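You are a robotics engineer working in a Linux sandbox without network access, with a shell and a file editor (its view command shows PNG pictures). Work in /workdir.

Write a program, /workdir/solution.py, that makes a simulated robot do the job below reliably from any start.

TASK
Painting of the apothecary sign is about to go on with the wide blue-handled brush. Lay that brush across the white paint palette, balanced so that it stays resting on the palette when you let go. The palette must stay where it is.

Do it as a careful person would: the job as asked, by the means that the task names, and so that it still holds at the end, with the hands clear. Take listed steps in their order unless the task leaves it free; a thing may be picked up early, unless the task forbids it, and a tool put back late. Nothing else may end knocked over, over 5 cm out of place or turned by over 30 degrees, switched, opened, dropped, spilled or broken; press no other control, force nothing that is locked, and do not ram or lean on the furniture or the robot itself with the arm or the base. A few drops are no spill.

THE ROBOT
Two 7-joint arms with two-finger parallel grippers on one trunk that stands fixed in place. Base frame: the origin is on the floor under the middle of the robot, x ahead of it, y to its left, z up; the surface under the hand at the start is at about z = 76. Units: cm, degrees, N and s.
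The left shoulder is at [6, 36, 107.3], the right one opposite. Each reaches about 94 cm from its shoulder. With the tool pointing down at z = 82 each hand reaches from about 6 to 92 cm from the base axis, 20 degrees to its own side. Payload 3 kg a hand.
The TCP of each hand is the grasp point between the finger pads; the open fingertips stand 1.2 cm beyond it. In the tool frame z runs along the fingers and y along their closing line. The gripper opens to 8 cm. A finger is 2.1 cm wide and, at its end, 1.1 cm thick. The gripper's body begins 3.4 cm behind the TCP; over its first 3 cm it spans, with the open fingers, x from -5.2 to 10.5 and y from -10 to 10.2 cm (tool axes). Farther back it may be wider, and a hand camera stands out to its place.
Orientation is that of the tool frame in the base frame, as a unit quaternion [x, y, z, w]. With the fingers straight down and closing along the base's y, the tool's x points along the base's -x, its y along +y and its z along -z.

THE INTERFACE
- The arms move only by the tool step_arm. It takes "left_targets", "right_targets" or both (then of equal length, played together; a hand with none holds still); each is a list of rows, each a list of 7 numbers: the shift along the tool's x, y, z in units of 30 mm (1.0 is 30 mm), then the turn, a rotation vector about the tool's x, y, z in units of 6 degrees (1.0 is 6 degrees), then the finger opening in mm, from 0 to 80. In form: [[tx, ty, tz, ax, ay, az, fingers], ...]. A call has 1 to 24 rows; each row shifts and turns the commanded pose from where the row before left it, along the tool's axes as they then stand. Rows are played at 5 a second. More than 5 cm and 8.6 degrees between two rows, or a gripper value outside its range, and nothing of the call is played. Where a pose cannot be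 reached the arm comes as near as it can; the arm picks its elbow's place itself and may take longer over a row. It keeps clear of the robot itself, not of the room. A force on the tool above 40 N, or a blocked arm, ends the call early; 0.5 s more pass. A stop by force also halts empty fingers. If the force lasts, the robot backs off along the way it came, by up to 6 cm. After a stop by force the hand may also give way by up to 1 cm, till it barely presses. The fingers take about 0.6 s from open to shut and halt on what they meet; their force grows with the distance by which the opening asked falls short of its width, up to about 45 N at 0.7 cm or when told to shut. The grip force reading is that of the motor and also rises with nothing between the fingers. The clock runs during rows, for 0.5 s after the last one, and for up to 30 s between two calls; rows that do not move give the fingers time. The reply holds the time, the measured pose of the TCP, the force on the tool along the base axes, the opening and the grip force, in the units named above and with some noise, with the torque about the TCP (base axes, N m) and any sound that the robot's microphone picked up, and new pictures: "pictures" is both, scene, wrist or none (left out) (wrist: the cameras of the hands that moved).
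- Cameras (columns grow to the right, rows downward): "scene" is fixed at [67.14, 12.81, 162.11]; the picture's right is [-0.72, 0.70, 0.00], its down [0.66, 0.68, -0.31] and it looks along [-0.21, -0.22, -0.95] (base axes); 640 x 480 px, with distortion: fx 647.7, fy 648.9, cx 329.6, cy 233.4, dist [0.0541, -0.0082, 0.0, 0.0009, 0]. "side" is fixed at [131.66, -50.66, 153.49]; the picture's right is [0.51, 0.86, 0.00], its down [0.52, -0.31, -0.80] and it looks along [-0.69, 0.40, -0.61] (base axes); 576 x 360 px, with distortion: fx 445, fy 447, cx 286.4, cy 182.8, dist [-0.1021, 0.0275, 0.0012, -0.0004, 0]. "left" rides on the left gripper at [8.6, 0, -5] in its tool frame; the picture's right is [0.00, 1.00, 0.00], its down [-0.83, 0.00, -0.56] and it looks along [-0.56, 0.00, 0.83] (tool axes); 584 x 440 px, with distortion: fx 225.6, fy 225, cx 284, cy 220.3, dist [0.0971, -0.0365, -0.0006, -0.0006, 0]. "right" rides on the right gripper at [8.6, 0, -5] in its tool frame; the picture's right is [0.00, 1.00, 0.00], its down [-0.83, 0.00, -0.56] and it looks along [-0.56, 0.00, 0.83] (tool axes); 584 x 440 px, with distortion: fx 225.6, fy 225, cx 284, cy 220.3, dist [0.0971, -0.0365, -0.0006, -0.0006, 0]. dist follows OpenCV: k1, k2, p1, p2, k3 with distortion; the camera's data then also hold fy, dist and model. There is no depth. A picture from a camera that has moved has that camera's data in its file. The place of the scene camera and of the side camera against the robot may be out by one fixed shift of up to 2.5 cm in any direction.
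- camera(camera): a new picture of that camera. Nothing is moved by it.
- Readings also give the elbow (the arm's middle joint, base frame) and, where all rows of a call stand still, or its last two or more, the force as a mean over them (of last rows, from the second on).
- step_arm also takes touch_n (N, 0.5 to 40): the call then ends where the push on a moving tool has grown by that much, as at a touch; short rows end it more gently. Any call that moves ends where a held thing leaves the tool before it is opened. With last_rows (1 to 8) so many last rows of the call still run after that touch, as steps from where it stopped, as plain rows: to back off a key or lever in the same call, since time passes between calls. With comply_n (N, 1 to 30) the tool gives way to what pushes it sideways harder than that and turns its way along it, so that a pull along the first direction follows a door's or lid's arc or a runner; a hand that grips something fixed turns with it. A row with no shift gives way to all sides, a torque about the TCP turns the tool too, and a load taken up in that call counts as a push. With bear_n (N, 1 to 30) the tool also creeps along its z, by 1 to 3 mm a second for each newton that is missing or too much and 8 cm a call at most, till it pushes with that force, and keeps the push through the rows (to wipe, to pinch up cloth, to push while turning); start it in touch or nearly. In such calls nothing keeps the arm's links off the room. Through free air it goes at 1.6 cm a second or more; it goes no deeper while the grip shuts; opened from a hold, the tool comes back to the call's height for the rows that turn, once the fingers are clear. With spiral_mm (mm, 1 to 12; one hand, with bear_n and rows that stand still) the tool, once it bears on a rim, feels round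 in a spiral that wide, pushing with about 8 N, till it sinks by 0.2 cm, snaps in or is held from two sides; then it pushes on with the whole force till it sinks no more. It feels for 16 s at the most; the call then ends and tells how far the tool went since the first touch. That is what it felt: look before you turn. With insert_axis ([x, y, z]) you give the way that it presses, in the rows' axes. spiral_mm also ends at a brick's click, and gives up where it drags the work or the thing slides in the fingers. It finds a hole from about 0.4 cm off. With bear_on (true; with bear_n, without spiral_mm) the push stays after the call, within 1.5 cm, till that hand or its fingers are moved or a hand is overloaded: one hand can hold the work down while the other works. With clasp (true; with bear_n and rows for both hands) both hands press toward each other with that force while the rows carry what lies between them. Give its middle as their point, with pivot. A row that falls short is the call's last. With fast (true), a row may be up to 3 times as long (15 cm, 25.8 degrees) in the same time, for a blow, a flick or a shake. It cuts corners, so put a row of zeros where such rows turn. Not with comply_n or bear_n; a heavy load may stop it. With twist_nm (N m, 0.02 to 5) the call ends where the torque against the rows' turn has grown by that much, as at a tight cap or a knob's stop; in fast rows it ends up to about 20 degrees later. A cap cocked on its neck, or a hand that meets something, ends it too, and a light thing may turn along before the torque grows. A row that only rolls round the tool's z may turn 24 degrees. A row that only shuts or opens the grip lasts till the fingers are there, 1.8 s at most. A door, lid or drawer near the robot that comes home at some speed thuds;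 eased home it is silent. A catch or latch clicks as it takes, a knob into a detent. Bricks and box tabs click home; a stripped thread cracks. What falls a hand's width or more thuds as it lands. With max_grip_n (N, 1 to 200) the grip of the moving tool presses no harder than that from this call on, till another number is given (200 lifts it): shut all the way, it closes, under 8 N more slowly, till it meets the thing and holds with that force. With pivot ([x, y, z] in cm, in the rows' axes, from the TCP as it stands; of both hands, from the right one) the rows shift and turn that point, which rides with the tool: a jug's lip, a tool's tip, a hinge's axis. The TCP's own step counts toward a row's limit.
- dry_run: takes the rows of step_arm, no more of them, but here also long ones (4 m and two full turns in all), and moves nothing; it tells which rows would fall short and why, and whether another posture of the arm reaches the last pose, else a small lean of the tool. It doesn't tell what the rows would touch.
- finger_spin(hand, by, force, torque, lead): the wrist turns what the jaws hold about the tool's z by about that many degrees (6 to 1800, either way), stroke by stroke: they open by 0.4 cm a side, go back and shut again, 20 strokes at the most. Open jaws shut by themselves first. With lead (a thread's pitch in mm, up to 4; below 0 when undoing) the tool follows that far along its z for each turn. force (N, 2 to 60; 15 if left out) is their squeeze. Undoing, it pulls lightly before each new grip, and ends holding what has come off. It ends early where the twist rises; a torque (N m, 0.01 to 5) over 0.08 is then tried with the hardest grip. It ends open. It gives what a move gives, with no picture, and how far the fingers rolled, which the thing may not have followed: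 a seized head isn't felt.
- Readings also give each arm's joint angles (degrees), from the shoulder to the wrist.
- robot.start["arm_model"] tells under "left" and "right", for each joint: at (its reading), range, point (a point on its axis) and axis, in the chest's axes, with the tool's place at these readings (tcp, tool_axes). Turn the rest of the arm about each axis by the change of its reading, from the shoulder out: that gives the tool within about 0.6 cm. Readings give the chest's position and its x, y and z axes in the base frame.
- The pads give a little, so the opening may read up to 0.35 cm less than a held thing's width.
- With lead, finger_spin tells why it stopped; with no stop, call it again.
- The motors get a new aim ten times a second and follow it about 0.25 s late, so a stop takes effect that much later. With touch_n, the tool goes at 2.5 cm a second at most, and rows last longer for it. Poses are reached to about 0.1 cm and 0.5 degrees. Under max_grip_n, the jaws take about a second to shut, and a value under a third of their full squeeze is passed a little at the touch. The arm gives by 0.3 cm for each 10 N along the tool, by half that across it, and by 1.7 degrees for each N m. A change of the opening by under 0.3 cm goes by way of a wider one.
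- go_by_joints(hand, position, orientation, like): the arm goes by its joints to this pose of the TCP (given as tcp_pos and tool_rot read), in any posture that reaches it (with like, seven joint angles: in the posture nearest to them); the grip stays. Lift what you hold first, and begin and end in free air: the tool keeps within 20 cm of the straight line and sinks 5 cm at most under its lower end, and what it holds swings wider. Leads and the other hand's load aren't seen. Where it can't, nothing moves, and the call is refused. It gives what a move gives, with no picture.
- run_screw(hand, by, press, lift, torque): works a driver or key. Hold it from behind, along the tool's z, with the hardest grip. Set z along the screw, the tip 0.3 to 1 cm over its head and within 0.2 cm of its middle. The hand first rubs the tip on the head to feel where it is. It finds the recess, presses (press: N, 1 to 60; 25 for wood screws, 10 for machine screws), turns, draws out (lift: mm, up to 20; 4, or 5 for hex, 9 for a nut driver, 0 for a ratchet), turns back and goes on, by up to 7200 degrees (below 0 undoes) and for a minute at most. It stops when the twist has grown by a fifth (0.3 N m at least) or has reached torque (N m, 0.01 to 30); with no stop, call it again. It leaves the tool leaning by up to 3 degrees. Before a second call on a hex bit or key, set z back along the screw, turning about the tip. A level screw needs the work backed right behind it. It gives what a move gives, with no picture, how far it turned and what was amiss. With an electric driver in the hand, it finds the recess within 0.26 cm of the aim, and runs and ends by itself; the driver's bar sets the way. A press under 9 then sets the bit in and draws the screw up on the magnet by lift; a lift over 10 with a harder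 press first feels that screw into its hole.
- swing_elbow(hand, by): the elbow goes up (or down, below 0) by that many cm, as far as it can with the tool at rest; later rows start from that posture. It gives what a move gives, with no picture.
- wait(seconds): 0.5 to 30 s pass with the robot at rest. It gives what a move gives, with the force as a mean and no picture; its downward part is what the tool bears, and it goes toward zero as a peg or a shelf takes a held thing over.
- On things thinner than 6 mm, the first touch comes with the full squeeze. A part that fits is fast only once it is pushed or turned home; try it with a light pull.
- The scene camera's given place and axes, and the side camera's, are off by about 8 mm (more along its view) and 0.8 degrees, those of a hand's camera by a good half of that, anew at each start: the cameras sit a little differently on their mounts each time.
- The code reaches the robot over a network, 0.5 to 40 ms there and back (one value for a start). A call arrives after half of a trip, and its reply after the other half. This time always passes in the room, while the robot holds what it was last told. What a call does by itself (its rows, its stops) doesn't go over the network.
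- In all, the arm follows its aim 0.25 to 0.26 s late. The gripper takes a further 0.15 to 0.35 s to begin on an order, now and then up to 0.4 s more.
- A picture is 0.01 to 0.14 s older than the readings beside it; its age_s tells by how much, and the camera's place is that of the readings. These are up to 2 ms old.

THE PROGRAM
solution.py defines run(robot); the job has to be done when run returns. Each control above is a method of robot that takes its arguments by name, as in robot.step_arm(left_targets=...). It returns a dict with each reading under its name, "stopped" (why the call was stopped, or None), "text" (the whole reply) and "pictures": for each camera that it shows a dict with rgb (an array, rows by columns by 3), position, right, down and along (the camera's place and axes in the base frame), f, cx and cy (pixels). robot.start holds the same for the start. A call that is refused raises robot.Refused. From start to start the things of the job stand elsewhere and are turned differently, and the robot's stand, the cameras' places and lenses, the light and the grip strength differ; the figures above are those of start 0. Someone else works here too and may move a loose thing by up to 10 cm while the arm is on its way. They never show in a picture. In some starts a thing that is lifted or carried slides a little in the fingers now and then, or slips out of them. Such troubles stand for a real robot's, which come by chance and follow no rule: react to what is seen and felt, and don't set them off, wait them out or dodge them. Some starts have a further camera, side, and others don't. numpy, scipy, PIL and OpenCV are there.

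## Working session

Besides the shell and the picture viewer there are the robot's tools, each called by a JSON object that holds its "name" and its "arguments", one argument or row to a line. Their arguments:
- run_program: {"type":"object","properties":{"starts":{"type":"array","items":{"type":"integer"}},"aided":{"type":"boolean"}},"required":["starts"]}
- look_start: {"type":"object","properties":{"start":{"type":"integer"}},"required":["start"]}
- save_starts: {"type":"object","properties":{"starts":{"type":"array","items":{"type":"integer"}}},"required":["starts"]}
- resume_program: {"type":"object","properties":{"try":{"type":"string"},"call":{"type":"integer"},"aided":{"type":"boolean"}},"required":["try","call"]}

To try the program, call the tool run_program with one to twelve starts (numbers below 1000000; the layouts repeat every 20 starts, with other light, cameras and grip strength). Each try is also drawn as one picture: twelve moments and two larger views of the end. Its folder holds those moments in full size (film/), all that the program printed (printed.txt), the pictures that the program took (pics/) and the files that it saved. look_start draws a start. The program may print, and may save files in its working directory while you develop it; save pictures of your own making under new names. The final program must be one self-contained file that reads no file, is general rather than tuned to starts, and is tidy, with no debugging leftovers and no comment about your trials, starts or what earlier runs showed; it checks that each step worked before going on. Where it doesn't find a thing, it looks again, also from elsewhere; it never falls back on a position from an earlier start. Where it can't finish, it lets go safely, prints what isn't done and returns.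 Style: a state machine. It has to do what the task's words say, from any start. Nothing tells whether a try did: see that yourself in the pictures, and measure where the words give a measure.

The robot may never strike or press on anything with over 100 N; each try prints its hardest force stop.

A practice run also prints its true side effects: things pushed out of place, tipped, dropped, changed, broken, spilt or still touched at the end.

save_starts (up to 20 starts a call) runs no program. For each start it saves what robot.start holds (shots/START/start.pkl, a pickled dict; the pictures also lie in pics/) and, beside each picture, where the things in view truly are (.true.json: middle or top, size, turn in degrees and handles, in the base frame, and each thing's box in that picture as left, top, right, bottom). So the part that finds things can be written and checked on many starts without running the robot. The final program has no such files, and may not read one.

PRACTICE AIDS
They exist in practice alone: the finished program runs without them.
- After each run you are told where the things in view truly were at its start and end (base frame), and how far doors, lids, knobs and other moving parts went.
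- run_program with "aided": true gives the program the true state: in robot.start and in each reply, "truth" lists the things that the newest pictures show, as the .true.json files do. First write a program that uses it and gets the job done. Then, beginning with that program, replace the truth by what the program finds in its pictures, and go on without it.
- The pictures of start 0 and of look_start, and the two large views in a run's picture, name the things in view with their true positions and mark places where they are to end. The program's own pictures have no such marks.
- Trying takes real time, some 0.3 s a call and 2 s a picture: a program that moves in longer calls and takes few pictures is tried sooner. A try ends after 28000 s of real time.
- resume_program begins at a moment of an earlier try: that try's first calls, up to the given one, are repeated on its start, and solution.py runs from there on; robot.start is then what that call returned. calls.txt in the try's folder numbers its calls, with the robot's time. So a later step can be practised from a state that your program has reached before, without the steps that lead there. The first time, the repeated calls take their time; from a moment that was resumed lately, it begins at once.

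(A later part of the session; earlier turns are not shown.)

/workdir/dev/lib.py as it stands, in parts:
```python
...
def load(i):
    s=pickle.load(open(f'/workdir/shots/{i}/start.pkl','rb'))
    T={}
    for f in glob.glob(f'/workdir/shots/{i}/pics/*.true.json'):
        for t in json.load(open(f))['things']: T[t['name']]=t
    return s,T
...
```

```bash
cd /workdir; cat dev/job.py
```

```text
# ---------------------------------------------------------------- planning

GRIP_STATIONS = (-1, -2, -3, -4)
GRIP_LEANS = (0, 3, 6, 9, 12, 15)       # a leaning hand reaches farther
BRUSH_ENDS = [(-10.5, 0.0), (-9.5, 0.0), (-8.5, 0.0), (-7.5, 0.0)] + [
    (station, side) for station in (7.5, 9.0, 10.5) for side in (-1.25, 0.0, 1.25)]
BRUSH_WHOLE = BRUSH_ENDS + [(station, side) for station in (-6, -3, 0, 3, 6) for side in (-3.0, 0.0, 3.0)]
FINGERTIPS = np.array([[(station, side) for station in (-1.0, 0.0, 1.0)] for side in (-2.4, 2.4)])


def rests_on_palette(palette, clearance):
    """Ways to lay the brush over the palette's middle with its ends free, as (cost, brush)."""
    middle = palette.middle + BRUSH_RADIUS * UP
    rests = []
    for yaw in palette.yaw + np.arange(0, 360, 4):
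        skew = abs(wrap(yaw - palette.yaw, 180)) / 90
        for along, aside in product((-1.0, -0.5, 0.0, 0.5), (-0.6, 0.0, 0.6)):
            brush = Brush(middle + along * direction(yaw) + aside * direction(yaw + 90), yaw)
            crowding = clearance.crowding(brush.plane(BRUSH_ENDS), 1.8)
            rests.append((8 * crowding + 2 * skew + 0.6 * abs(along) + abs(aside), brush))
    return rests


def rests_on_table(near, clearance, arm):
    """Ways to put the brush on bare table, well within an arm's reach, as (cost, brush)."""
    rests = []
    for x, y, yaw in product(range(-18, 19, 3), range(-18, 19, 3), range(0, 360, 30)):
        brush = Brush(at_height(near[:2] + [x, y], TABLE_Z + BRUSH_RADIUS), yaw)
        if arm.spare_reach(Pose(brush.middle, yaw)) > 8:
            rests.append((20 * clearance.crowding(brush.plane(BRUSH_WHOLE), 4.0) + np.hypot(x, y) / 10, brush))
    return rests


def strain(arm, pose, roll_needed):
    """A cost for coming near the limits of reach and wrist; infinite beyond them."""
    reach, roll = arm.spare_reach(pose), arm.spare_roll(pose)
    if reach < 0.4 or roll < roll_needed:
        return np.inf
    return 2 * max(0.0, 1.3 - reach) + max(0.0, 20 - roll) / 20


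def best_rest(arm, grip, rests):
    """The cheapest of the rests that the arm reaches with this grip, as (cost, brush)."""
    best, yaw = (np.inf, None), arm.pose.yaw
    for cost, brush in sorted(rests, key=lambda rest: rest[0]):
        if cost >= best[0]:
            break
        cost += strain(arm, grip.pose(brush), 6.0) + abs(wrap(brush.yaw - yaw)) / 360
        if cost < best[0]:
            best = (cost, brush)
    return best


def best_grip(arm, brush, station, rests):
    """The grip at this station that suits both the brush and a rest best, as (cost, grip)."""
    best = (np.inf, None)
    for lean in GRIP_LEANS:
        grip = Grip(station, lean)
        cost = lean / 8 + strain(arm, grip.pose(brush), -np.inf)
        if cost < best[0]:
            cost += min(best_rest(arm, grip, rests)[0], 30.0)
        if cost < best[0]:
            best = (cost, grip)
    return best


def ranked_grips(arm, brush, clearance, rests):
    """A grip for each station at which the arm can take the brush, the best first."""
    options = []
    for station in GRIP_STATIONS:
        cost, grip = best_grip(arm, brush, station, rests)
        crowding = sum(clearance.crowding(brush.plane(finger + [station, 0]), 2.0) for finger in FINGERTIPS)
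        if grip is not None:
            options.append((cost + (station + 2) ** 2 / 4 + 2 * crowding, grip))
    return [grip for _, grip in sorted(options, key=lambda option: option[0])]


class HeldBrush:
    """How the brush looked to the hand camera when it was gripped."""

    def __init__(self, picture, expected):
        self.picture = picture
        self.seen = track_brush(picture, expected)

    def has_shifted(self, picture):
        """Whether it has since slid or pivoted in the fingers, so that its end may hang down."""
        if self.seen is None:
            return False
        now = track_brush(dict(self.picture, rgb=picture["rgb"]), self.seen)
        return now is None or gap(now.middle, self.seen.middle) > 0.8


# ----------------------------------------------------------- state machine

class GiveUp(Exception):
    pass


class Job:
    """Each state is a method that does one step, checks it and returns the next state."""

    VISITS = 14             # to any one state, before giving up

    def __init__(self, robot):
        self.robot = robot
        readings = dict(robot.start)
        self.arms = [Arm(robot, side, readings) for side in ("left", "right")]
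        self.layer = None           # the arm that lays the brush on the palette
        self.arm = None             # the arm at work
        self.palette = None
        self.round_palette = None   # the room round the palette
        self.brush = None           # as it was last seen lying
        self.round_brush = None     # the room round that place
        self.grip = None
        self.held = None
        self.rest = None            # where the brush is to be set down
        self.shunned = []           # yaws of rests that didn't work
        self.failures = 0           # of picks in a row
        self.visits = Counter()

    def run(self):
        state = self.survey
        try:
            while state is not None:
                self.visits[state.__name__] += 1
                if self.visits[state.__name__] > self.VISITS:
                    raise GiveUp(f"the step '{state.__name__}' keeps failing")
                state = state()
        except (GiveUp, self.robot.Refused) as reason:
            self.let_go()
            print(f"Not done: the brush is not known to rest on the palette; {reason}.")

    # Helpers

    def other(self, arm):
        return self.arms[1 - self.arms.index(arm)]

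    def holding(self):
        return self.arm.opening == SHUT and HANDLE_GRIP[0] < self.arm.width < HANDLE_GRIP[1]

    def mishap(self):
        """The state that deals with a lost or shifted brush, or None if it sits as it should."""
        if not self.holding():
            return self.recover
        return self.set_aside if self.held.has_shifted(self.arm.look()) else None

    def fixed_pictures(self):
        for name in ("scene", "side"):
            if name in self.robot.start["pictures"]:
                yield self.robot.camera(camera=name)["pictures"][name]

    def views(self):
        """Ever more thorough looks at the table."""
        yield from self.fixed_pictures()
        for arm in self.arms:
            arm.park()
        yield from self.fixed_pictures()
        for arm in sorted(self.arms, key=lambda a: a is not self.arm):
            outward = np.sign(arm.shoulder[1])
            for x, y, yaw in ((58, 5, 180), (72, 8, 180), (42, 5, 180), (60, 5, 180 + 90 * outward)):
                if arm.travel(Pose(np.array([x, y * outward, HIGH_Z - 4]), yaw)):
                    yield arm.look()
            arm.park()

    def search(self, detect, name):
        for picture in self.views():
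            found = detect(picture)
            if found is not None:
                return found
        raise GiveUp(f"the {name} can't be found")

    def locate_palette(self):
        self.palette = self.search(lambda p: find_palette(p, TABLE_MIDDLE, TABLE_RADIUS), "palette")

    def locate_brush(self):
        z = TABLE_Z + BRUSH_RADIUS
        sighting = self.search(lambda p: sight_brush(p, TABLE_MIDDLE, TABLE_RADIUS, z, 0.15), "brush")
        self.brush = fit_brush([sighting], z)[0]

    def move_aside(self):
        """Bring the hand camera high above the brush and to one side; False if the arm can't."""
        arm, brush = self.arm, self.brush
        arm.opening = WIDE
        spot = brush.plane([12 - CAMERA_OFFSET, np.copysign(9.0, brush.local(arm.shoulder)[1])])
        return arm.travel(arm.within_reach(Pose(at_height(spot, VIEW_Z), brush.yaw)))

    def palette_rests(self):
        return [(cost, brush) for cost, brush in rests_on_palette(self.palette, self.round_palette)
                if all(abs(wrap(brush.yaw - yaw)) > 6 for yaw in self.shunned)]

    def table_rests(self):
        return rests_on_table(self.brush.middle, self.round_brush, self.layer)

    def plan_rest(self, rests):
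        """Choose where to set the held brush down; gives the hand's pose there, or None."""
        self.rest = best_rest(self.arm, self.grip, rests)[1]
        return None if self.rest is None else self.grip.pose(self.rest)

    def lower_by_touch(self, z, force=2.5):
        """Sink to a height unless something is felt first; tells whether it was."""
        return bool(self.arm.move(self.arm.pose.at(z), step=0.08, touch_n=force))

    def back_off(self):
        """Open the fingers a little and draw the hand straight up."""
        self.arm.set_fingers(max(AJAR, self.arm.opening))
        self.arm.move(self.arm.pose.at(max(CARRY_Z, self.arm.position[2])), step=1.5)

    def put_on_table(self):
        """Set the held brush down on bare table, or failing that where it is, and let go.

        It comes down backward, so that a hanging end trails and levels out.
        """
        arm = self.arm
        z = max(HANGING_Z if self.held.has_shifted(arm.look()) else CARRY_Z, arm.position[2])
        arm.move(arm.pose.at(z), step=1.5)
        pose = self.plan_rest(self.table_rests())
        if pose is None or not arm.travel(pose.at(z).shifted(0.4 * (z - TABLE_Z) * direction(pose.yaw))):
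            pose = arm.pose
        if self.holding() and not arm.nudge(pose.with_fingertips_at(TABLE_Z + 1.2), step=0.4, touch_n=8.0):
            self.lower_by_touch(arm.position[2] - 2.0)
        self.back_off()

    def let_go(self):
        """End safely: put down what is held and take the hand away."""
        if self.arm is None:
            return
        try:
            if self.holding():
                self.put_on_table()
            else:
                self.back_off()
            self.arm.park()
        except self.robot.Refused as reason:
            print(f"The hand could not be withdrawn: {reason}")

    # States

    def survey(self):
        """Find palette and brush roughly and pick the arm that is nearer to the palette."""
        self.locate_palette()
        self.layer = self.arm = min(self.arms, key=lambda arm: gap(arm.shoulder, self.palette.middle))
        self.other(self.arm).park()
        self.locate_brush()
        return self.study_palette

    def study_palette(self):
        """Measure the palette and the room round it with the hand camera."""
        arm = self.arm
        outward = heading(self.palette.middle - arm.shoulder)
        spot = at_height(self.palette.middle, VIEW_Z + 2) - 4 * direction(outward)
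        if not arm.travel(arm.within_reach(Pose(spot, outward + 180))):
            raise GiveUp("the hand can't get above the palette")
        picture = arm.look()
        palette = find_palette(picture, self.palette.middle, 14)
        if palette is None:
            return self.survey
        shift, self.palette = gap(palette.middle, self.palette.middle), palette
        if shift > 5:
            return self.study_palette
        self.round_palette = Clearance(picture, palette.middle, 24, lambda xy: palette.inset(xy) > -1.6)
        return self.aim

    def find_brush(self):
        self.locate_brush()
        return self.aim

    def aim(self):
        """Measure the brush from two places, plan the grip and hover over it."""
        arm, z = self.arm, TABLE_Z + BRUSH_RADIUS
        if not self.move_aside():
            return self.change_hands
        high = arm.look()
        first = sight_brush(high, self.brush.middle, 14, z, yaw=self.brush.yaw)
        if first is None:
            return self.find_brush
        expected, brush = self.brush, fit_brush([first], z)[0]
        self.brush = brush
        if gap(brush.middle, expected.middle) > 4.5:
            return self.aim

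        arm.nudge(arm.within_reach(Pose(at_height(brush.point(2.0), CARRY_Z + 1), brush.yaw)))
        second = sight_brush(arm.look(), brush.middle, 12, z, yaw=brush.yaw)
        brush = second and lying_brush([first, second])
        if brush is None:
            return self.aim
        self.brush = brush

        self.round_brush = Clearance(high, brush.middle, 30, lambda xy: brush.covers(xy, 1.2))
        rests = self.palette_rests() if arm is self.layer else self.table_rests()
        grips = ranked_grips(arm, brush, self.round_brush, rests)
        for grip in grips[self.failures:] + grips:
            pose = grip.pose(brush)
            route = arm.route(pose.shifted(4 * UP), pose)
            if route is not None and abs(route[0].yaw - arm.pose.yaw) < 90:
                self.grip, arm.opening = grip, AJAR
                arm.move(route[0])
                return self.reach_down
        return self.change_hands

    def change_hands(self):
        """The brush is out of this arm's reach, or is due to the other: let that take over."""
        self.arm.park()
        self.arm = self.other(self.arm)
        return self.aim

    def reach_down(self):
        """Come down round the handle, see that it is still there and centre the fingers on it."""
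        arm = self.arm
        by_feel = self.failures >= 2
        z = self.grip.pose(self.brush).position[2]
        if arm.move(arm.pose.at(z + 0.6), step=0.3, touch_n=3.0) or self.lower_by_touch(z - 0.8 * by_feel):
            if arm.position[2] > z + 0.5 and not by_feel:       # something is in the fingers' way
                return self.retry
            z = arm.position[2] + FINGER_CLEARANCE
            arm.move(arm.pose.at(z))
        seen = track_brush(arm.look(), self.brush)
        if seen is None:
            return self.grasp if by_feel else self.retry
        station, aside = seen.local(arm.position)
        if abs(station - self.grip.station) > 1.5 or abs(aside) > 0.8 or abs(seen.yaw - self.brush.yaw) > 12:
            return self.retry
        too_low = 0.0 if by_feel else max(0.0, z - arm.position[2])
        if abs(aside) > 0.15 or too_low > 0.07:
            arm.move(arm.pose.shifted(too_low * UP - aside * direction(seen.yaw + 90)))
        return self.grasp

    def grasp(self):
        """Close on the handle and note how it sits in the fingers."""
        arm = self.arm
        arm.set_fingers(SHUT)
        if not self.holding():
            return self.retry
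        self.held = HeldBrush(arm.look(), self.brush)
        if self.held.seen is not None:
            self.grip = replace(self.grip, station=self.held.seen.local(arm.position)[0])
        return self.lift

    def retry(self):
        self.failures += 1
        self.back_off()
        return self.aim

    def lift(self):
        arm = self.arm
        arm.move(arm.pose.at(max(CARRY_Z, arm.position[2] + 4)), step=1.2)
        self.failures = 0 if self.holding() else self.failures + 1
        return self.mishap() or (self.carry if arm is self.layer else self.set_aside)

    def set_aside(self):
        """Put the brush down, for the laying arm to take it up afresh."""
        self.put_on_table()
        return self.recover

    def recover(self):
        """The brush has left the fingers: get clear and look for it."""
        arm, z = self.arm, TABLE_Z + BRUSH_RADIUS
        self.back_off()
        arm.opening = WIDE
        arm.move(arm.pose.at(max(VIEW_Z, arm.position[2])))
        sighting = sight_brush(arm.look(), arm.position, 15, z, yaw=arm.pose.yaw)
        if sighting is None:
            self.locate_brush()
        else:
            self.brush = fit_brush([sighting], z)[0]
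        return self.aim if arm is self.layer else self.change_hands

    def carry(self):
        """Bring the brush beside the palette, where it doesn't hide it, and measure that again."""
        arm = self.arm
        pose = self.plan_rest(self.palette_rests())
        if pose is None:
            return self.set_aside
        aside = np.copysign(6.5, self.rest.local(arm.shoulder)[1]) * direction(pose.yaw + 90)
        route = arm.route(pose.shifted(aside).at(CARRY_Z), pose)
        if route is None:
            self.shunned.append(self.rest.yaw)
            return self.carry
        stopped = arm.move(route[0], step=2.5)
        mishap = self.mishap()
        if mishap or stopped:
            return mishap or self.lift
        planned = self.palette
        self.palette = find_palette(arm.look(), planned.middle, 4, 0.45)
        if self.palette is None:
            self.locate_palette()
            return self.lift
        moved = gap(self.palette.middle, planned.middle) > 2 or abs(wrap(self.palette.yaw - planned.yaw, 180)) > 8
        return self.carry if moved else self.line_up

    def line_up(self):
        """Bring the brush close over its place."""
        arm = self.arm
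        pose = self.plan_rest([rest for rest in self.palette_rests() if abs(wrap(rest[1].yaw - self.rest.yaw)) < 20])
        if pose is None:
            return self.carry
        arm.nudge(pose.at(max(arm.position[2], pose.position[2] + 1.2)), step=2.0)
        if self.holding():
            arm.nudge(pose.at(pose.position[2] + 1.2), step=0.5, touch_n=3.0)
        return self.mishap() or self.lower

    def lower(self):
        """Set the brush down by touch and let go."""
        arm = self.arm
        z = self.grip.pose(self.rest).position[2]
        touched = self.lower_by_touch(z - 0.8)
        if touched and self.holding() and arm.position[2] > z + 0.4:
            touched = self.lower_by_touch(z - 0.8)
        if not self.holding():
            return self.recover
        if not touched:
            return self.lift
        self.back_off()
        self.brush = self.rest
        return self.check

    def check(self):
        """See from aside and from one end that the brush lies level over the palette's middle."""
        arm, z = self.arm, self.rest.middle[2]
        self.move_aside()
        high = arm.look()
        first = sight_brush(high, self.brush.middle, 8, z, yaw=self.brush.yaw)
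        palette = find_palette(high, self.palette.middle, 4, 0.45) or self.palette
        shift, self.palette = gap(palette.middle, self.palette.middle), palette
        if shift > 2:
            print(f"Not as asked: the palette has shifted by {shift:.0f} cm.")
        station, lean = (10.0, 0.0) if self.brush.local(arm.shoulder)[0] > 0 else (-4.0, 30.0)
        arm.nudge(arm.within_reach(Pose(at_height(self.brush.point(station), CARRY_Z + 3), self.brush.yaw, lean)))
        second = sight_brush(arm.look(), self.brush.middle, 8, z, yaw=self.brush.yaw)
        if first is None or second is None:
            return self.recover
        self.brush = fit_brush([second], z)[0]
        if palette.inset(fit_brush([first], z)[0].middle) < 2.0 or abs(fit_brush([first, second])[0].pitch) > 4:
            self.shunned.append(self.rest.yaw)
            return self.aim
        return self.finish

    def finish(self):
        self.arm.park()
        print("The brush rests across the palette.")


def run(robot):
    Job(robot).run()
```

```bash
cd /workdir; cat runs/023_start32/log.txt | cut -c1-240 | grep -v '^       ' | head -110
```

```text
STATE survey None None
STATE locate_palette None None
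  #1 camera {'camera': 'scene'} | B [55.8, 3.7, 76.7] 80.0 0 ft[76.0, 77.4]
  #2 4.5 l [56.4, 23.38, 105.94] q7 13.7 w 8.01 0.1 fz 0.1   
  #4 7.0 l [44.32, 41.98, 106.18] q7 -5.7 w 8.01 0.0 fz -0.7   
STATE locate_brush None None
  #5 camera {'camera': 'scene'} | B [55.8, 3.7, 76.7] 80.0 0 ft[76.0, 77.4]
STATE study_palette None None
  #7 9.9 r [75.61, -6.24, 98.2] q7 2.9 w 7.99 0.0 fz 0.1   
  #8 9.9 r [75.61, -6.24, 98.2] q7 2.9 w 7.99 0.0 fz 0.1 | B [55.8, 3.7, 76.7] 80.0 0 ft[76.0, 77.4] in tool [14.4 16.9 21.5]  (pic)
HOOK relay
STATE change_hands None None
  #9 13.1 r [75.68, -6.2, 105.99] q7 2.4 w 7.99 0.1 fz 0.7   
  #11 17.0 r [43.82, -42.09, 106.1] q7 -6.8 w 7.99 0.0 fz -0.1   
STATE aim None None
  #13 20.7 l [47.27, 7.49, 95.86] q7 -65.5 w 8.01 0.0 fz -0.1   
  #14 20.7 l [47.27, 7.49, 95.86] q7 -65.5 w 8.01 0.0 fz -0.1 | B [55.8, 3.7, 76.7] 80.0 0 ft[76.0, 77.4] in tool [-2.2  9.  19.2]  (pic)
  #15 22.6 l [55.79, 5.57, 85.5] q7 -66.8 w 8.01 0.1 fz -0.1   
  #16 22.6 l [55.79, 5.57, 85.5] q7 -66.8 w 8.01 0.1 fz -0.1 | B [55.8, 3.7, 76.7] 80.0 0 ft[76.0, 77.4] in tool [-1.8  0.4  8.8]  (pic)
  #18 25.0 l [55.52, 1.72, 81.34] q7 -62.1 w 2.55 0.1 fz -0.1   
STATE reach_down Grip(-2.00 l0) None
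  #19 28.3 l [55.47, 1.79, 78.12] q7 -61.7 w 2.55 0.1 fz -0.2   
  #20 31.0 l [55.48, 1.81, 77.33] q7 -61.6 w 2.55 0.1 fz -0.8   
  #21 31.0 l [55.48, 1.81, 77.33] q7 -61.6 w 2.55 0.1 fz -0.8 | B [55.8, 3.7, 76.7] 80.0 0 ft[76.0, 77.4] in tool [ 1.9 -0.   0.6]  (pic)
  #22 32.2 l [55.48, 1.81, 77.34] q7 -61.6 w 2.55 0.1 fz -0.7   
STATE grasp Grip(-2.00 l0) None
  #23 33.7 l [55.48, 1.81, 77.33] q7 -61.7 w 1.31 33.9 fz 0.2   
  #24 33.7 l [55.48, 1.81, 77.33] q7 -61.7 w 1.31 33.9 fz 0.2 | B [55.8, 3.7, 76.7] 80.0 0 ft[76.0, 77.4] in tool [ 1.9 -0.   0.6]  (pic)
STATE lift Grip(-1.93 l0) None
  #25 35.8 l [55.6, 1.82, 84.45] q7 -62.9 w 1.31 33.7 fz -0.3   
  #26 35.8 l [55.6, 1.82, 84.45] q7 -62.9 w 1.31 33.7 fz -0.3 | B [55.9, 3.7, 83.8] 80.0 1 ft[83.1, 84.6] in tool [ 1.9 -0.   0.7]  (pic)
STATE set_aside Grip(-1.93 l0) None
STATE put_on_table Grip(-1.93 l0) None
  #27 35.8 l [55.6, 1.82, 84.45] q7 -62.9 w 1.31 33.7 fz -0.3 | B [55.9, 3.7, 83.8] 80.0 1 ft[83.1, 84.6] in tool [ 1.9 -0.   0.7]  (pic)
  #28 37.0 l [55.6, 1.83, 84.54] q7 -62.9 w 1.31 34.4 fz -0.4   
  #30 39.5 l [43.77, 5.22, 84.45] q7 -49.4 w 1.31 34.4 fz 0.2   
  #31 44.0 l [43.78, 1.43, 78.43] q7 -44.5 w 1.31 34.4 fz -0.6   
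  #32 47.6 l [43.77, 1.47, 77.34] q7 -44.2 w 1.31 34.0 fz -0.4  row 16 (left hand): TOUCH 
  #33 49.1 l [43.77, 1.47, 77.34] q7 -44.4 w 2.68 0.1 fz -0.1   
  #34 51.0 l [43.69, 1.51, 84.52] q7 -45.3 w 2.68 0.0 fz 0.5   
STATE recover Grip(-1.93 l0) Brush(43.8 3.6 76.7 y90 p0.0)
  #35 52.1 l [43.69, 1.51, 84.51] q7 -45.3 w 2.68 0.1 fz 0.1   
  #36 53.2 l [43.69, 1.51, 84.52] q7 -45.3 w 2.68 0.0 fz -0.4   
  #37 55.4 l [43.67, 1.51, 95.96] q7 -47.2 w 8.0 0.0 fz 0.2   
  #38 55.4 l [43.67, 1.51, 95.96] q7 -47.2 w 8.0 0.0 fz 0.2 | B [43.8, 3.4, 76.7] 90.0 0 ft[76.0, 77.4] in tool [ 1.9  0.1 19.3]  (pic)
STATE change_hands Grip(-1.93 l0) Brush(43.8 3.6 76.7 y90 p0.0)
  #39 57.2 l [43.54, 1.32, 105.91] q7 -48.0 w 8.0 0.2 fz 0.8   
  #41 60.7 l [44.22, 42.08, 106.04] q7 -4.8 w 8.0 0.0 fz -0.8   
STATE aim Grip(-1.93 l0) Brush(43.8 3.6 76.7 y90 p0.0)
  #43 66.0 r [37.33, -7.7, 98.98] q7 -145.6 w 7.99 0.1 fz 0.1   
  #44 70.6 r [34.73, 6.76, 96.0] q7 -180.5 w 7.99 0.0 fz 0.2   
  #45 70.6 r [34.73, 6.76, 96.0] q7 -180.5 w 7.99 0.0 fz 0.2 | B [43.8, 3.4, 76.7] 90.0 0 ft[76.0, 77.4] in tool [-3.3  9.1 19.3]  (pic)
  #46 72.5 r [43.35, 5.16, 85.42] q7 -182.7 w 7.99 0.0 fz -0.4   
  #47 72.5 r [43.35, 5.16, 85.42] q7 -182.7 w 7.99 0.0 fz -0.4 | B [43.8, 3.4, 76.7] 90.0 0 ft[76.0, 77.4] in tool [-1.8  0.5  8.7]  (pic)
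   dry right hand would fall short: row 11, 12, 13 (row 11: joint 1, 7 at its end (1 is at the shoulder); short by 0.4 cm and 23.0 degrees; another posture o
  #50 74.4 r [43.72, 0.3, 81.43] q7 -182.7 w 2.57 0.0 fz 0.4   
STATE reach_down Grip(-3.00 l0) Brush(43.8 3.6 76.7 y90 p0.0)
  #51 77.7 r [43.72, 0.26, 77.9] q7 -180.0 w 2.57 0.0 fz 0.3   
  #52 80.0 r [43.71, 0.32, 77.52] q7 -179.7 w 2.57 0.1 fz -0.1   
  #53 80.0 r [43.71, 0.32, 77.52] q7 -179.7 w 2.57 0.1 fz -0.1 | B [51.4, -1.4, 76.7] 90.0 0 ft[76.0, 77.4] in tool [-1.7  7.7  0.8]  (pic)
STATE retry Grip(-3.00 l0) Brush(43.8 3.6 76.7 y90 p0.0)
  #54 81.1 r [43.71, 0.32, 77.52] q7 -179.7 w 2.57 0.1 fz -0.6   
  #55 83.0 r [43.6, 0.35, 84.4] q7 -182.7 w 2.57 0.1 fz -0.4   
STATE aim Grip(-3.00 l0) Brush(43.8 3.6 76.7 y90 p0.0)
  #56 84.7 r [43.82, 0.34, 95.99] q7 -188.1 w 7.96 0.0 fz 0.2   
  #58 86.6 r [34.4, 6.73, 96.06] q7 -176.5 w 7.96 0.0 fz 0.3   
  #59 86.6 r [34.4, 6.73, 96.06] q7 -176.5 w 7.96 0.0 fz 0.3 | B [51.4, -1.4, 76.7] 90.0 0 ft[76.0, 77.4] in tool [-8.  17.  19.4]  (pic)
STATE aim Grip(-3.00 l0) Brush(43.8 3.6 76.7 y90 p0.0)
  #61 88.5 r [41.7, 1.96, 95.97] q7 -185.7 w 7.96 0.1 fz -0.3   
  #62 88.5 r [41.7, 1.96, 95.97] q7 -185.7 w 7.96 0.1 fz -0.3 | B [51.4, -1.4, 76.7] 90.0 0 ft[76.0, 77.4] in tool [-3.4  9.7 19.2]  (pic)
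  #63 90.6 r [51.27, 0.52, 85.6] q7 -192.0 w 7.96 0.0 fz 0.4   
  #64 90.6 r [51.27, 0.52, 85.6] q7 -192.0 w 7.96 0.0 fz 0.4 | B [51.4, -1.4, 76.7] 90.0 0 ft[76.0, 77.4] in tool [-1.9  0.1  8.9]  (pic)
   dry right hand would fall short: row 12, 13, 14 (row 12: joint 1, 7 at its end (1 is at the shoulder); short by 0.2 cm and 12.0 degrees; another posture o
  #67 92.4 r [51.11, -3.51, 81.34] q7 -191.9 w 2.64 0.0 fz 0.3   
STATE reach_down Grip(-2.00 l0) Brush(43.8 3.6 76.7 y90 p0.0)
  #68 95.7 r [51.15, -3.48, 78.01] q7 -190.5 w 2.64 0.1 fz -0.1   
  #69 98.2 r [51.18, -3.44, 77.31] q7 -190.3 w 2.64 0.1 fz 0.7   
  #70 98.2 r [51.18, -3.44, 77.31] q7 -190.3 w 2.64 0.1 fz 0.7 | B [51.4, -1.4, 76.7] 90.0 0 ft[76.0, 77.4] in tool [2.  0.2 0.6]  (pic)
  #71 99.4 r [51.48, -3.44, 77.36] q7 -190.7 w 2.64 0.0 fz -0.2   
STATE grasp Grip(-2.00 l0) Brush(43.8 3.6 76.7 y90 p0.0)
  #72 100.9 r [51.48, -3.43, 77.36] q7 -190.7 w 1.25 33.9 fz 0.8   
  #73 100.9 r [51.48, -3.43, 77.36] q7 -190.7 w 1.25 33.9 fz 0.8 | B [51.5, -1.4, 76.7] 90.0 1 ft[75.9, 77.5] in tool [2.  0.  0.7]  (pic)
STATE lift Grip(-2.03 l0) Brush(43.8 3.6 76.7 y90 p0.0)
  #74 103.0 r [51.44, -3.51, 84.51] q7 -193.2 w 1.25 33.9 fz -0.1   
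  #75 103.0 r [51.44, -3.51, 84.51] q7 -193.2 w 1.25 33.9 fz -0.1 | B [51.4, -1.5, 83.8] 90.0 1 ft[83.0, 84.6] in tool [ 2.  -0.   0.7]  (pic)
STATE carry Grip(-2.03 l0) Brush(43.8 3.6 76.7 y90 p0.0)
   dry right hand would fall short: row 6 (row 6: joint 1 at its end (1 is at the shoulder); short by 5.5 cm and 0.0 degrees; another posture of the arm reac
   dry right hand would fall short: row 12, 13, 14, 15, 16, 17, 18 (row 12: joint 1, 7 at its end (1 is at the shoulder); short by 0.3 cm and 9.0 degrees; an
STATE carry Grip(-2.03 l0) Brush(79.4 -4.2 77.9 y-39 p0.0)
   dry right hand would fall short: row 6 (row 6: joint 1 at its end (1 is at the shoulder); short by 4.9 cm and 0.0 degrees; another posture of the arm reac
   dry right hand would fall short: row 12, 13, 14, 15, 16, 17, 18 (row 12: joint 1, 7 at its end (1 is at the shoulder); short by 0.6 cm and 15.0 degrees; a
STATE carry Grip(-2.03 l0) Brush(78.9 -4.6 77.9 y-47 p0.0)
   dry right hand would fall short: row 6 (row 6: joint 1 at its end (1 is at the shoulder); short by 5.5 cm and 0.0 degrees; another posture of the arm reac
   dry right hand would fall short: row 12, 13, 14, 15, 16, 17, 18 (row 12: joint 1, 7 at its end (1 is at the shoulder); short by 0.9 cm and 23.0 degrees; a
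STATE carry Grip(-2.03 l0) Brush(78.6 -4.1 77.9 y-55 p0.0)
   dry right hand would fall short: row 6 (row 6: joint 1 at its end (1 is at the shoulder); short by 5.9 cm and 0.0 degrees; another posture of the arm reac
   dry right hand would fall short: row 12, 13, 14, 15, 16, 17, 18 (row 12: joint 1, 7 at its end (1 is at the shoulder); short by 0.1 cm and 3.0 degrees; an
STATE carry Grip(-2.03 l0) Brush(79.3 -3.4 77.9 y-31 p0.0)
   dry right hand would fall short: row 4 (row 4: joint 1 at its end (1 is at the shoulder); short by 6.2 cm and 0.0 degrees; another posture of the arm reac
   dry right hand would fall short: row 12, 13, 14, 15, 16 (row 12: joint 1, 7 at its end (1 is at the shoulder); short by 1.0 cm and 18.0 degrees; another p
STATE carry Grip(-2.03 l0) Brush(79.4 -4.2 77.9 y1 p0.0)
   dry right hand would fall short: row 12 (row 12: joint 1 at its end (1 is at the shoulder); short by 5.4 cm and 0.0 degrees; another posture of the arm re
   dry right hand would fall short: row 1, 2, 3 (row 1: joint 7 at its end (1 is at the shoulder); short by 4.9 cm and 8.0 degrees; another posture of the ar
STATE carry Grip(-2.03 l0) Brush(78.6 -4.2 77.9 y129 p0.0)
   dry right hand would fall short: row 7 (row 7: joint 1 at its end (1 is at the shoulder); short by 6.1 cm and 0.0 degrees; another posture of the arm reac
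   dry right hand would fall short: row 12, 13, 14, 15, 16, 17, 18, 19 (row 12: joint 1, 7 at its end (1 is at the shoulder); short by 0.3 cm and 9.0 degrees
STATE carry Grip(-2.03 l0) Brush(78.9 -4.5 77.9 y-63 p0.0)
   dry right hand would fall short: row 5 (row 5: joint 1 at its end (1 is at the shoulder); short by 5.8 cm and 0.0 degrees; another posture of the arm reac
   dry right hand would fall short: row 12, 13, 14, 15, 16, 17 (row 12: joint 1, 7 at its end (1 is at the shoulder); short by 0.6 cm and 12.0 degrees; anoth
STATE carry Grip(-2.03 l0) Brush(79.9 -4.4 77.9 y-19 p0.0)
```

```bash
cd /workdir; cat dev/vision.py; cat dev/logtail.py; cat dev/hook_relay.py; cat dev/build.sh
```

```text
"""Lay the wide blue-handled brush across the white paint palette.

A state machine: survey the table, study the palette, pick the brush up by its
handle, carry it over, lower it by touch, let go and check how it rests.
Lengths are in cm and angles in degrees, in the base frame unless noted.
"""
from collections import Counter
from dataclasses import dataclass, replace
from itertools import product

import cv2
import numpy as np
from scipy.optimize import least_squares, minimize
from scipy.spatial.transform import Rotation

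TABLE_Z = 76.0

# The brush; stations along it count from its middle toward the bristles.
BRUSH_HALF = 10.5
BRUSH_RADIUS = 0.7
COLLAR = 0.95               # where the blue handle meets the ferrule
COLLAR_RADIUS = 0.62
BRISTLES = 9.25             # middle of the tuft
BRISTLES_HALF_WIDTH = 1.25
TUFT_LENGTH = 3.0
HANDLE_LENGTH = BRUSH_HALF + COLLAR

# The palette: a rounded rectangle with two rows of three wells.
PALETTE_HALF = np.array([6.3, 4.13])
PALETTE_HEIGHT = 1.2
WELL_RADIUS = 1.77
WELLS = [(a, b) for a in (-4.2, 0.0, 4.2) for b in (-1.9, 1.9)]

UP = np.array([0.0, 0.0, 1.0])


# ---------------------------------------------------------------- geometry

def wrap(angle, period=360.0):
    return (angle + period / 2) % period - period / 2


def heading(vector):
    return float(np.degrees(np.arctan2(vector[1], vector[0])))


def direction(yaw, pitch=0.0):
    yaw, pitch = np.radians([yaw, pitch])
    return np.array([np.cos(yaw) * np.cos(pitch), np.sin(yaw) * np.cos(pitch), np.sin(pitch)])


def turned(points, yaw):
    """Plane points turned about the origin."""
    c, s = direction(yaw)[:2]
    return np.asarray(points, float) @ np.array([[c, s], [-s, c]])


def at_height(point, z):
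    return np.array([point[0], point[1], z], float)


def gap(a, b):
    """Distance between two points as seen from above."""
    return float(np.hypot(a[0] - b[0], a[1] - b[1]))


@dataclass
class Brush:
    middle: np.ndarray
    yaw: float              # from the handle toward the bristles
    pitch: float = 0.0      # positive with the bristles up

    def point(self, station):
        return self.middle + station * direction(self.yaw, self.pitch)

    def local(self, points):
        """Plane points as (station, offset to the brush's left)."""
        return turned(np.asarray(points)[..., :2] - self.middle[:2], -self.yaw)

    def plane(self, local):
        return self.middle[:2] + turned(local, self.yaw)

    def covers(self, points, margin):
        """Whether plane points lie under the brush or within a margin of it."""
        station, aside = np.moveaxis(self.local(points), -1, 0)
        half_width = np.where(station > COLLAR, BRISTLES_HALF_WIDTH, BRUSH_RADIUS)
        return (np.abs(station) < BRUSH_HALF + margin) & (np.abs(aside) < half_width + margin)


@dataclass
class Palette:
    middle: np.ndarray      # of its top face
    yaw: float              # of its long side

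    def inset(self, points):
        """How far plane points lie inside the rim (negative outside)."""
        local = turned(np.asarray(points)[..., :2] - self.middle[:2], -self.yaw)
        return np.min(PALETTE_HALF - np.abs(local), axis=-1)


# ------------------------------------------------------------------ vision

def project(picture, points):
    """Pixel columns and rows of points; far outside the picture where unseen."""
    offset = np.asarray(points, float) - picture["position"]
    depth = np.maximum(offset @ picture["along"], 1e-3)
    x, y = offset @ picture["right"] / depth, offset @ picture["down"] / depth
    r2 = np.minimum(x * x + y * y, 10.0)
    k1, k2, p1, p2, k3 = picture.get("dist", (0.0,) * 5)
    gain = 1 + r2 * (k1 + r2 * (k2 + r2 * k3))
    u = (x * gain + 2 * p1 * x * y + p2 * (r2 + 2 * x * x)) * picture["f"] + picture["cx"]
    v = (y * gain + p1 * (r2 + 2 * y * y) + 2 * p2 * x * y) * picture.get("fy", picture["f"]) + picture["cy"]
    rows, columns = picture["rgb"].shape[:2]
    seen = r2 < 1.3 * (rows ** 2 + columns ** 2) / (2 * picture["f"]) ** 2
    return np.where(seen, u, -1e3), np.where(seen, v, -1e3)


def table_colour(picture):
    """The colour of the table: the bluish grey that fills most of every picture."""
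    small = cv2.resize(picture["rgb"], None, fx=0.125, fy=0.125, interpolation=cv2.INTER_AREA)
    pixels = small.reshape(-1, 3).astype(np.float32) + 1
    grey = (pixels.min(1) > 0.6 * pixels.max(1)) & (pixels.max(1) > 50)
    if grey.any():
        pixels = pixels[grey]
    blueness = pixels[:, 2] / pixels[:, 0]
    low, high = np.percentile(blueness, [45, 80])
    pixels = pixels[(blueness >= low) & (blueness <= high)]
    return pixels.mean(0)


class TopView:
    """A picture redrawn on a level plane, in colours relative to the table's."""

    def __init__(self, picture, centre, half, z, cell):
        self.eye = np.asarray(picture["position"], float)
        self.z, self.cell = z, cell
        self.origin = np.asarray(centre[:2], float) - half
        steps = np.arange(int(2 * half / cell) + 1) * cell
        self.xy = np.stack(np.meshgrid(self.origin[0] + steps, self.origin[1] + steps), axis=-1)
        u, v = project(picture, np.dstack([self.xy, np.full(self.xy.shape[:2], z)]))
        rows, columns = picture["rgb"].shape[:2]
        self.valid = (u >= 0) & (u <= columns - 1) & (v >= 0) & (v <= rows - 1)
        smooth = cv2.GaussianBlur(picture["rgb"].astype(np.float32), (0, 0), 0.6)
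        self.rgb = cv2.remap(smooth / table_colour(picture), u.astype(np.float32), v.astype(np.float32),
                             cv2.INTER_LINEAR, borderMode=cv2.BORDER_REPLICATE)

    def sample(self, layer, points):
        """Values of a layer of this view at plane points; zero outside it."""
        points = np.asarray(points, float)
        cells = ((points[..., :2] - self.origin) / self.cell).astype(np.float32).reshape(1, -1, 2)
        values = cv2.remap(layer.astype(np.float32, copy=False), cells, None, cv2.INTER_LINEAR)
        return values.reshape(points.shape[:-1] + layer.shape[2:])

    def gradient(self, blur):
        """Per channel, the relative change of brightness per cm along x and y."""
        level = np.log(cv2.GaussianBlur(self.rgb, (0, 0), blur / self.cell) + 0.25)
        inner = cv2.erode(self.valid.astype(np.uint8), np.ones((7, 7), np.uint8))[..., None]
        scale = inner / np.float32(8 * self.cell)
        return cv2.Sobel(level, cv2.CV_32F, 1, 0) * scale, cv2.Sobel(level, cv2.CV_32F, 0, 1) * scale


@dataclass
class Sighting:
    """Marks on the brush, given as points on their lines of sight."""
    eye: np.ndarray
    tip: np.ndarray
    collar: np.ndarray
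    tuft: np.ndarray | None

    def misses(self, brush):
        """Offsets of a supposed brush from the lines of sight, across and along it."""
        axis = direction(brush.yaw, brush.pitch)
        outward = self.eye - brush.middle - ((self.eye - brush.middle) @ axis) * axis
        outward /= np.linalg.norm(outward)
        across = np.cross(axis, outward)
        misses = []
        for seen, station, radius, trust in ((self.tip, -BRUSH_HALF, 0.0, 0.4),
                                             (self.collar, COLLAR, COLLAR_RADIUS, 1.0),
                                             (self.tuft, BRISTLES, 0.2, 1.0)):
            if seen is not None:
                sight = (seen - self.eye) / np.linalg.norm(seen - self.eye)
                miss = np.cross(brush.point(station) + radius * outward - self.eye, sight)
                misses += [miss @ np.cross(sight, across), trust * (miss @ across)]
        return np.array(misses)


def blue_bars(view, least_blue, shortest):
    """The long, slender blue patches of a view, as (thin end, thick end)."""
    red, green, blue = np.moveaxis(view.rgb, 2, 0)
    mask = view.valid & (blue - red > least_blue) & (blue > 1.12 * red) & (green > red)
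    count, labels, stats, _ = cv2.connectedComponentsWithStats(mask.astype(np.uint8))
    for label in range(1, count):
        if not 2.5 < stats[label, cv2.CC_STAT_AREA] * view.cell ** 2 < 45.0:
            continue
        points = view.xy[labels == label]
        centre = points.mean(0)
        axis, normal = np.linalg.svd(points - centre, full_matrices=False)[2]
        along, across = (points - centre) @ axis, (points - centre) @ normal
        core = along[np.abs(across) < 0.2]
        if len(core) > 20 and shortest < np.ptp(core) < 18.0 and across.std() < min(0.9, 0.13 * np.ptp(core)):
            ends = centre + core.min() * axis, centre + core.max() * axis
            yield ends if core.max() < -core.min() else ends[::-1]


def find_tuft(view, tip, collar):
    """The middle of the tan tuft of bristles that this handle points at, or None."""
    red, green, blue = np.moveaxis(view.rgb, 2, 0)
    local = turned(view.xy - collar, -heading(collar - tip)) * HANDLE_LENGTH / gap(tip, collar)
    along, across = local[..., 0] + COLLAR - BRISTLES, local[..., 1]
    window = view.valid & (np.abs(along) < 4.5) & (np.abs(across) < 2.4)
    tan = window & (red - blue > 0.16) & (red > 1.2 * blue) & (green > 1.08 * blue) & (red > green)
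    count, labels = cv2.connectedComponents(tan.astype(np.uint8))
    best = (1.0, None)
    for label in range(1, count):
        tuft = labels == label
        tuft &= along > along[tuft].max() - TUFT_LENGTH      # leaves out tan paint beside the ferrule
        rim = cv2.dilate(tuft.astype(np.uint8), np.ones((3, 3), np.uint8)).astype(bool)
        misfit = np.hypot(along[tuft].mean() / 3.5, across[tuft].mean() / 1.2)
        if misfit < best[0] and 1.5 < tuft.sum() * view.cell ** 2 < 14.0 and view.valid[rim].all():
            best = (misfit, at_height(view.xy[tuft].mean(0), view.z))
    return best[1]


def sight_brush(picture, near, radius, z, cell=0.1, yaw=None):
    """The brush in a picture, or None.

    It is known by its bristles or, should they be out of view, by its expected yaw.
    """
    view = TopView(picture, near, radius + BRUSH_HALF + 2, z, cell)
    by_yaw = None
    for least_blue in (0.07, 0.13):
        for thin, thick in blue_bars(view, least_blue, 8.0):
            beyond = 0.03 * (thick - thin)
            if view.sample(view.valid, [thin - beyond, thick + beyond]).min() < 0.9:
                continue
            for tip, collar in ((thin, thick), (thick, thin)):
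                sighting = Sighting(view.eye, at_height(tip, z), at_height(collar, z), find_tuft(view, tip, collar))
                if sighting.tuft is not None:
                    return sighting
                if by_yaw is None and yaw is not None and abs(wrap(heading(collar - tip) - yaw)) < 30:
                    by_yaw = sighting
    return by_yaw


def track_brush(picture, expected):
    """From close by, where the far end fades, the brush by its collar alone, or None.

    It keeps the height and pitch of the expected brush.
    """
    z = expected.point(COLLAR)[2] + COLLAR_RADIUS
    view = TopView(picture, expected.middle, 8, z, 0.05)
    for least_blue in (0.07, 0.04, 0.13):
        for ends in blue_bars(view, least_blue, 3.0):
            back, collar = sorted(ends, key=lambda end: expected.local(end)[0])
            yaw = expected.yaw + wrap(heading(collar - back) - expected.yaw)
            if abs(yaw - expected.yaw) < 25 and abs(expected.local(collar)[1]) < 3:
                middle = collar - COLLAR * direction(yaw)[:2]
                return Brush(at_height(middle, expected.middle[2]), yaw, expected.pitch)
    return None


def fit_brush(sightings, z=None):
    """The brush that explains the sightings best, and its worst miss.

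    With z it is taken to lie level at that height.
    """
    last = sightings[-1]

    def brush(v):
        return Brush(v[:3], v[3], v[4]) if z is None else Brush(at_height(v, z), v[3])

    guess = np.array([*last.collar, heading(last.collar - last.tip), 0.0])
    fit = least_squares(lambda v: np.concatenate([s.misses(brush(v)) for s in sightings]), guess)
    return brush(fit.x), float(np.abs(fit.fun).max())


def lying_brush(sightings):
    """The brush by sightings from two places, or None if they don't agree.

    Where they put it level on the table, it takes that known height.
    """
    brush, miss = fit_brush(sightings)
    if miss > 0.5:
        return None
    z = TABLE_Z + BRUSH_RADIUS
    on_table = abs(brush.pitch) < 2.5 and brush.middle[2] < z + 0.35
    return fit_brush(sightings[-1:], z)[0] if on_table else brush


def palette_contours():
    """Points on the rim and round the wells, and the angles of their normals."""
    points, normals = [], []
    for side, (reach, span) in enumerate([PALETTE_HALF, PALETTE_HALF[::-1]] * 2):
        offsets = np.arange(0.8 - span, span - 0.7, 0.2)
        points.append(turned(np.c_[np.full_like(offsets, reach), offsets], 90 * side))
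        normals.append(np.full_like(offsets, np.radians(90 * side)))
    angles = np.linspace(0, 2 * np.pi, 36, endpoint=False)
    for well in WELLS:
        points.append(well + WELL_RADIUS * np.c_[np.cos(angles), np.sin(angles)])
        normals.append(angles)
    return np.vstack(points), np.concatenate(normals)


def edge_field(view, blur):
    """Edge directions as doubled angles, so that faint and strong edges count alike."""
    gx, gy = view.gradient(blur)
    strength = (gx * gx + gy * gy).mean(2) + 0.12 ** 2
    return np.dstack([(gx * gx - gy * gy).mean(2) / strength, (2 * gx * gy).mean(2) / strength])


def is_white(view, palette):
    """Whether the flat between the wells is colourless and no darker than the table."""
    spots = [(a, b) for a in (-5.7, -2.07, 2.07, 5.7) for b in (-3.5, 0.0, 3.5)]
    colours = view.sample(view.rgb, palette.middle[:2] + turned(spots, palette.yaw))
    return np.count_nonzero((colours.min(1) > 0.8) & (colours.min(1) > 0.8 * colours.max(1))) >= 4


def find_palette(picture, near, radius, least_match=0.52):
    """The palette in a picture, by the edges of its rim and wells, or None."""
    z = TABLE_Z + PALETTE_HEIGHT
    points, normals = palette_contours()

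    def pattern(yaw):
        doubled = 2 * (normals + np.radians(yaw))
        return np.c_[np.cos(doubled), np.sin(doubled)] / len(normals)

    coarse = TopView(picture, near, radius + 8, z, 0.2)
    field = edge_field(coarse, 0.22)
    size = int(np.linalg.norm(PALETTE_HALF) / coarse.cell) + 1
    best = (-1.0, None)
    for yaw in range(0, 180, 4):
        cells = np.rint(turned(points, yaw) / coarse.cell).astype(int) + size
        kernel = np.zeros((2 * size + 1, 2 * size + 1, 2), np.float32)
        np.add.at(kernel, (cells[:, 1], cells[:, 0]), pattern(yaw))
        _, score, _, (column, row) = cv2.minMaxLoc(cv2.matchTemplate(field, kernel, cv2.TM_CCORR))
        if score > best[0]:
            best = (score, [*coarse.xy[row + size, column + size], yaw, 1.0])

    fine = TopView(picture, best[1], 10, z, 0.1)
    field = edge_field(fine, 0.13)

    def mismatch(v):
        return -np.sum(fine.sample(field, v[:2] + v[3] * turned(points, v[2])) * pattern(v[2]))

    fits = []
    for scale in (0.95, 1.0, 1.05):
        start = np.array(best[1]) * [1, 1, 1, scale]
        simplex = np.vstack([start, start + np.diag([0.2, 0.2, 2.0, 0.02])])
        fits.append(minimize(mismatch, start, method="Nelder-Mead",
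                             options={"initial_simplex": simplex, "xatol": 0.01, "fatol": 1e-3}))
    fit = min(fits, key=lambda f: f.fun)
    palette = Palette(at_height(fit.x, z), wrap(fit.x[2], 180))
    if -fit.fun < least_match or abs(fit.x[3] - 1) > 0.12 or not is_white(fine, palette):
        return None
    return palette


class Clearance:
    """How far each spot of the table is from the nearest thing on it."""

    def __init__(self, picture, centre, half, left_out):
        self.view = view = TopView(picture, centre, half, TABLE_Z + 0.8, 0.1)
        edges = np.hypot(*view.gradient(0.15)).max(2) > 0.4
        coloured = view.rgb.min(2) + 0.1 < 0.7 * (view.rgb.max(2) + 0.1)
        clutter = (edges | coloured | ~view.valid) & ~left_out(view.xy)
        _, labels, stats, _ = cv2.connectedComponentsWithStats(clutter.astype(np.uint8))
        extent = np.hypot(stats[:, cv2.CC_STAT_WIDTH], stats[:, cv2.CC_STAT_HEIGHT]) * view.cell
        free = (labels == 0) | (extent[labels] < 3.2)       # specks of paint are no obstacle
        self.distance = cv2.distanceTransform(free.astype(np.uint8), cv2.DIST_L2, 5) * view.cell

    def crowding(self, points, wanted):
        """0 where all points have the wanted room, rising to 1 as they lose it."""
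        lack = np.clip(1 - self.view.sample(self.distance, points) / wanted, 0, 1) ** 2
        return float(lack.max() + lack.mean()) / 2


# ======== development logger (not part of the final program)
import functools as _ft, pickle as _pk
_LOG=open('log.txt','w'); _S={'T':{}, 'n':0}
def _f(x):
    if isinstance(x,Brush): return 'Brush(%.1f %.1f %.1f y%.0f p%.1f)'%(*x.middle,wrap(x.yaw),x.pitch)
    if isinstance(x,Palette): return 'Pal(%.1f %.1f y%.0f)'%(*x.middle[:2],x.yaw)
    if isinstance(x,Grip): return 'Grip(%.2f l%.0f)'%(x.station,x.lean)
    if isinstance(x,Sighting): return 'Sight(L%.1f b%d)'%(gap(x.tip,x.collar),x.tuft is not None)
    if isinstance(x,tuple): return ' '.join(map(_f,x))
    if isinstance(x,float): return '%.2f'%x
    return str(x)
def _w(*a): print(*a,file=_LOG,flush=True)
def _trace(fn):
    @_ft.wraps(fn)
    def g(*a,**k):
        r=fn(*a,**k); _w('      ',fn.__name__,_f(r)); return r
    return g
fit_brush=_trace(fit_brush); track_brush=_trace(track_brush); find_palette=_trace(find_palette); sight_brush=_trace(sight_brush); HeldBrush.has_shifted=_trace(HeldBrush.has_shifted); lying_brush=_trace(lying_brush)
for _n,_fn in list(vars(Job).items()):
    if callable(_fn) and _fn.__code__.co_argcount==1 and _n not in ('run','holding','fixed_pictures','views','palette_rests','table_rests','back_off','move_aside','mishap'):
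        def _mk(fn):
            @_ft.wraps(fn)
            def g(self):
                _w('STATE',fn.__name__,_f(self.grip),_f(getattr(self,'rest',None))); return fn(self)
            return g
        setattr(Job,_n,_mk(_fn))
class _Spy:
    def __init__(s,r): s.r=r; s.start={k:v for k,v in r.start.items() if k!='truth'}; s.Refused=r.Refused
    def __getattr__(s,n):
        def g(**k):
            L=getattr(s.r,n)(**k); _S['n']+=1
            if n=='dry_run':
                if 'short' in L['text']: _w('   dry',L['text'][:150])
                return L
            for t in L.get('truth',None) or []: _S['T'][t['name']]=t
            b=_S['T'].get('varnish brush'); h='left' if 'left_targets' in k or k.get('camera')=='left' else 'right'; msg=''
            if n=='step_arm': _S['last']=L
            elif k.get('camera') in('left','right') and 'last' in _S: L=dict(_S['last'],**L); L['stopped']=None; L['sound']='(pic)'
            if b and L.get('pictures'):
                msg='| B %s %s %s'%(b['centre'],b['yaw'],b['tilt'])+' ft%s'%b['foot_top_z']
                if h+'_tcp_pos' in L: msg+=' in tool %s'%np.round(Rotation.from_quat(L[h+'_tool_rot']).inv().apply(np.array(b['centre'])-L[h+'_tcp_pos']),1)
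            if h+'_tcp_pos' in L: _w('  #%d'%_S['n'],L['t'],h[0],L[h+'_tcp_pos'],'q7',L[h+'_joint angles'][6],'w',L[h+'_width'],L[h+'_gripper_force'],'fz',L[h+'_contact_force'][2],msg,(L['stopped'] or '').replace('the force on the tool changed by as much as was asked','TOUCH').replace('stopped in ','').split('; the commanded')[0][:130],L.get('sound',''))
            else: _w('  #%d'%_S['n'],n,k,msg)
            if L.get('pictures'): _S.setdefault('pics',[]).append((_S['n'],{c:{a:v for a,v in p.items() if a!='rgb'} for c,p in L['pictures'].items()},b))
            return {a:v for a,v in L.items() if a!='truth'}
        return g
def run(robot):
    Job(_Spy(robot)).run()
    _pk.dump(_S.get('pics'),open('pics.pkl','wb'))

_orig_aim=Job.aim
def aim(self):
    if not _S.get('did'):
        _S['did']=1; _w('HOOK relay'); return self.change_hands
    return _orig_aim(self)
Job.aim=aim
cd /workdir/dev; if [ "$1" = final ]; then cat vision.py arms.py job.py > ../solution.py; else cat vision.py arms.py job.py logtail.py $1 > ../solution.py; fi; python3 -m py_compile ../solution.py
```

```bash
cd /workdir; ls runs/023_start32; sed -n 40,80p runs/023_start32/calls.txt | cut -c1-300; python3 - <<'E'
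import pickle
s=pickle.load(open('shots/0/start.pkl','rb'))
import pprint
pprint.pprint(s['arm_model']['right'])
E
```

```text
calls.txt
film
film.png
log.txt
pics
pics.pkl
printed.txt
solution.py
40 57.2 s dry_run
41 60.7 s step_arm
42 60.7 s dry_run
43 66.0 s step_arm
44 70.6 s step_arm
45 70.6 s camera
46 72.5 s step_arm
47 72.5 s camera
48 73.1 s dry_run
49 73.1 s dry_run
50 74.4 s step_arm
51 77.7 s step_arm
52 80.0 s step_arm
53 80.0 s camera
54 81.1 s step_arm
55 83.0 s step_arm
56 84.7 s step_arm
57 84.7 s dry_run
58 86.6 s step_arm
59 86.6 s camera
60 86.8 s dry_run
61 88.5 s step_arm
62 88.5 s camera
63 90.6 s step_arm
64 90.6 s camera
65 91.1 s dry_run
66 91.1 s dry_run
67 92.4 s step_arm
68 95.7 s step_arm
69 98.2 s step_arm
70 98.2 s camera
71 99.4 s step_arm
72 100.9 s step_arm
73 100.9 s camera
74 103.0 s step_arm
75 103.0 s camera
76 103.2 s dry_run
77 103.2 s dry_run
78 103.5 s dry_run
79 103.5 s dry_run
80 103.7 s dry_run
{'at': [4.36, 7.68, 0.16, 125.05, -0.03, 47.28, 4.54],
 'axis': [[0.0, 0.0, 1.0],
          [-0.0761, 0.9971, 0.0],
          [0.1332, 0.0102, 0.991],
          [-0.0788, 0.9969, 0.0004],
          [0.7323, 0.0581, -0.6785],
          [-0.0791, 0.9969, 0.0],
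          [-0.0001, 0.0, -1.0]],
 'point': [[6.0, -36.0, 0.0],
           [6.0, -36.0, 0.0],
           [10.21, -35.68, 31.32],
           [18.36, -35.03, 30.21],
           [52.06, -32.36, 10.22],
           [52.06, -32.36, 10.22],
           [60.83, -31.67, -0.48]],
 'range': [[-164.0, 164.0],
           [-99.0, 99.0],
           [-164.0, 164.0],
           [6.0, 174.0],
           [-164.0, 164.0],
           [-33.0, 179.0],
           [-209.0, 119.0]],
 'slides': [False, False, False, False, False, False, False],
 'tcp': [60.83, -31.67, -10.48],
 'tool_axes': [[-1.0, 0.0, 0.0001], [0.0, 1.0, 0.0], [-0.0001, 0.0, -1.0]]}
```

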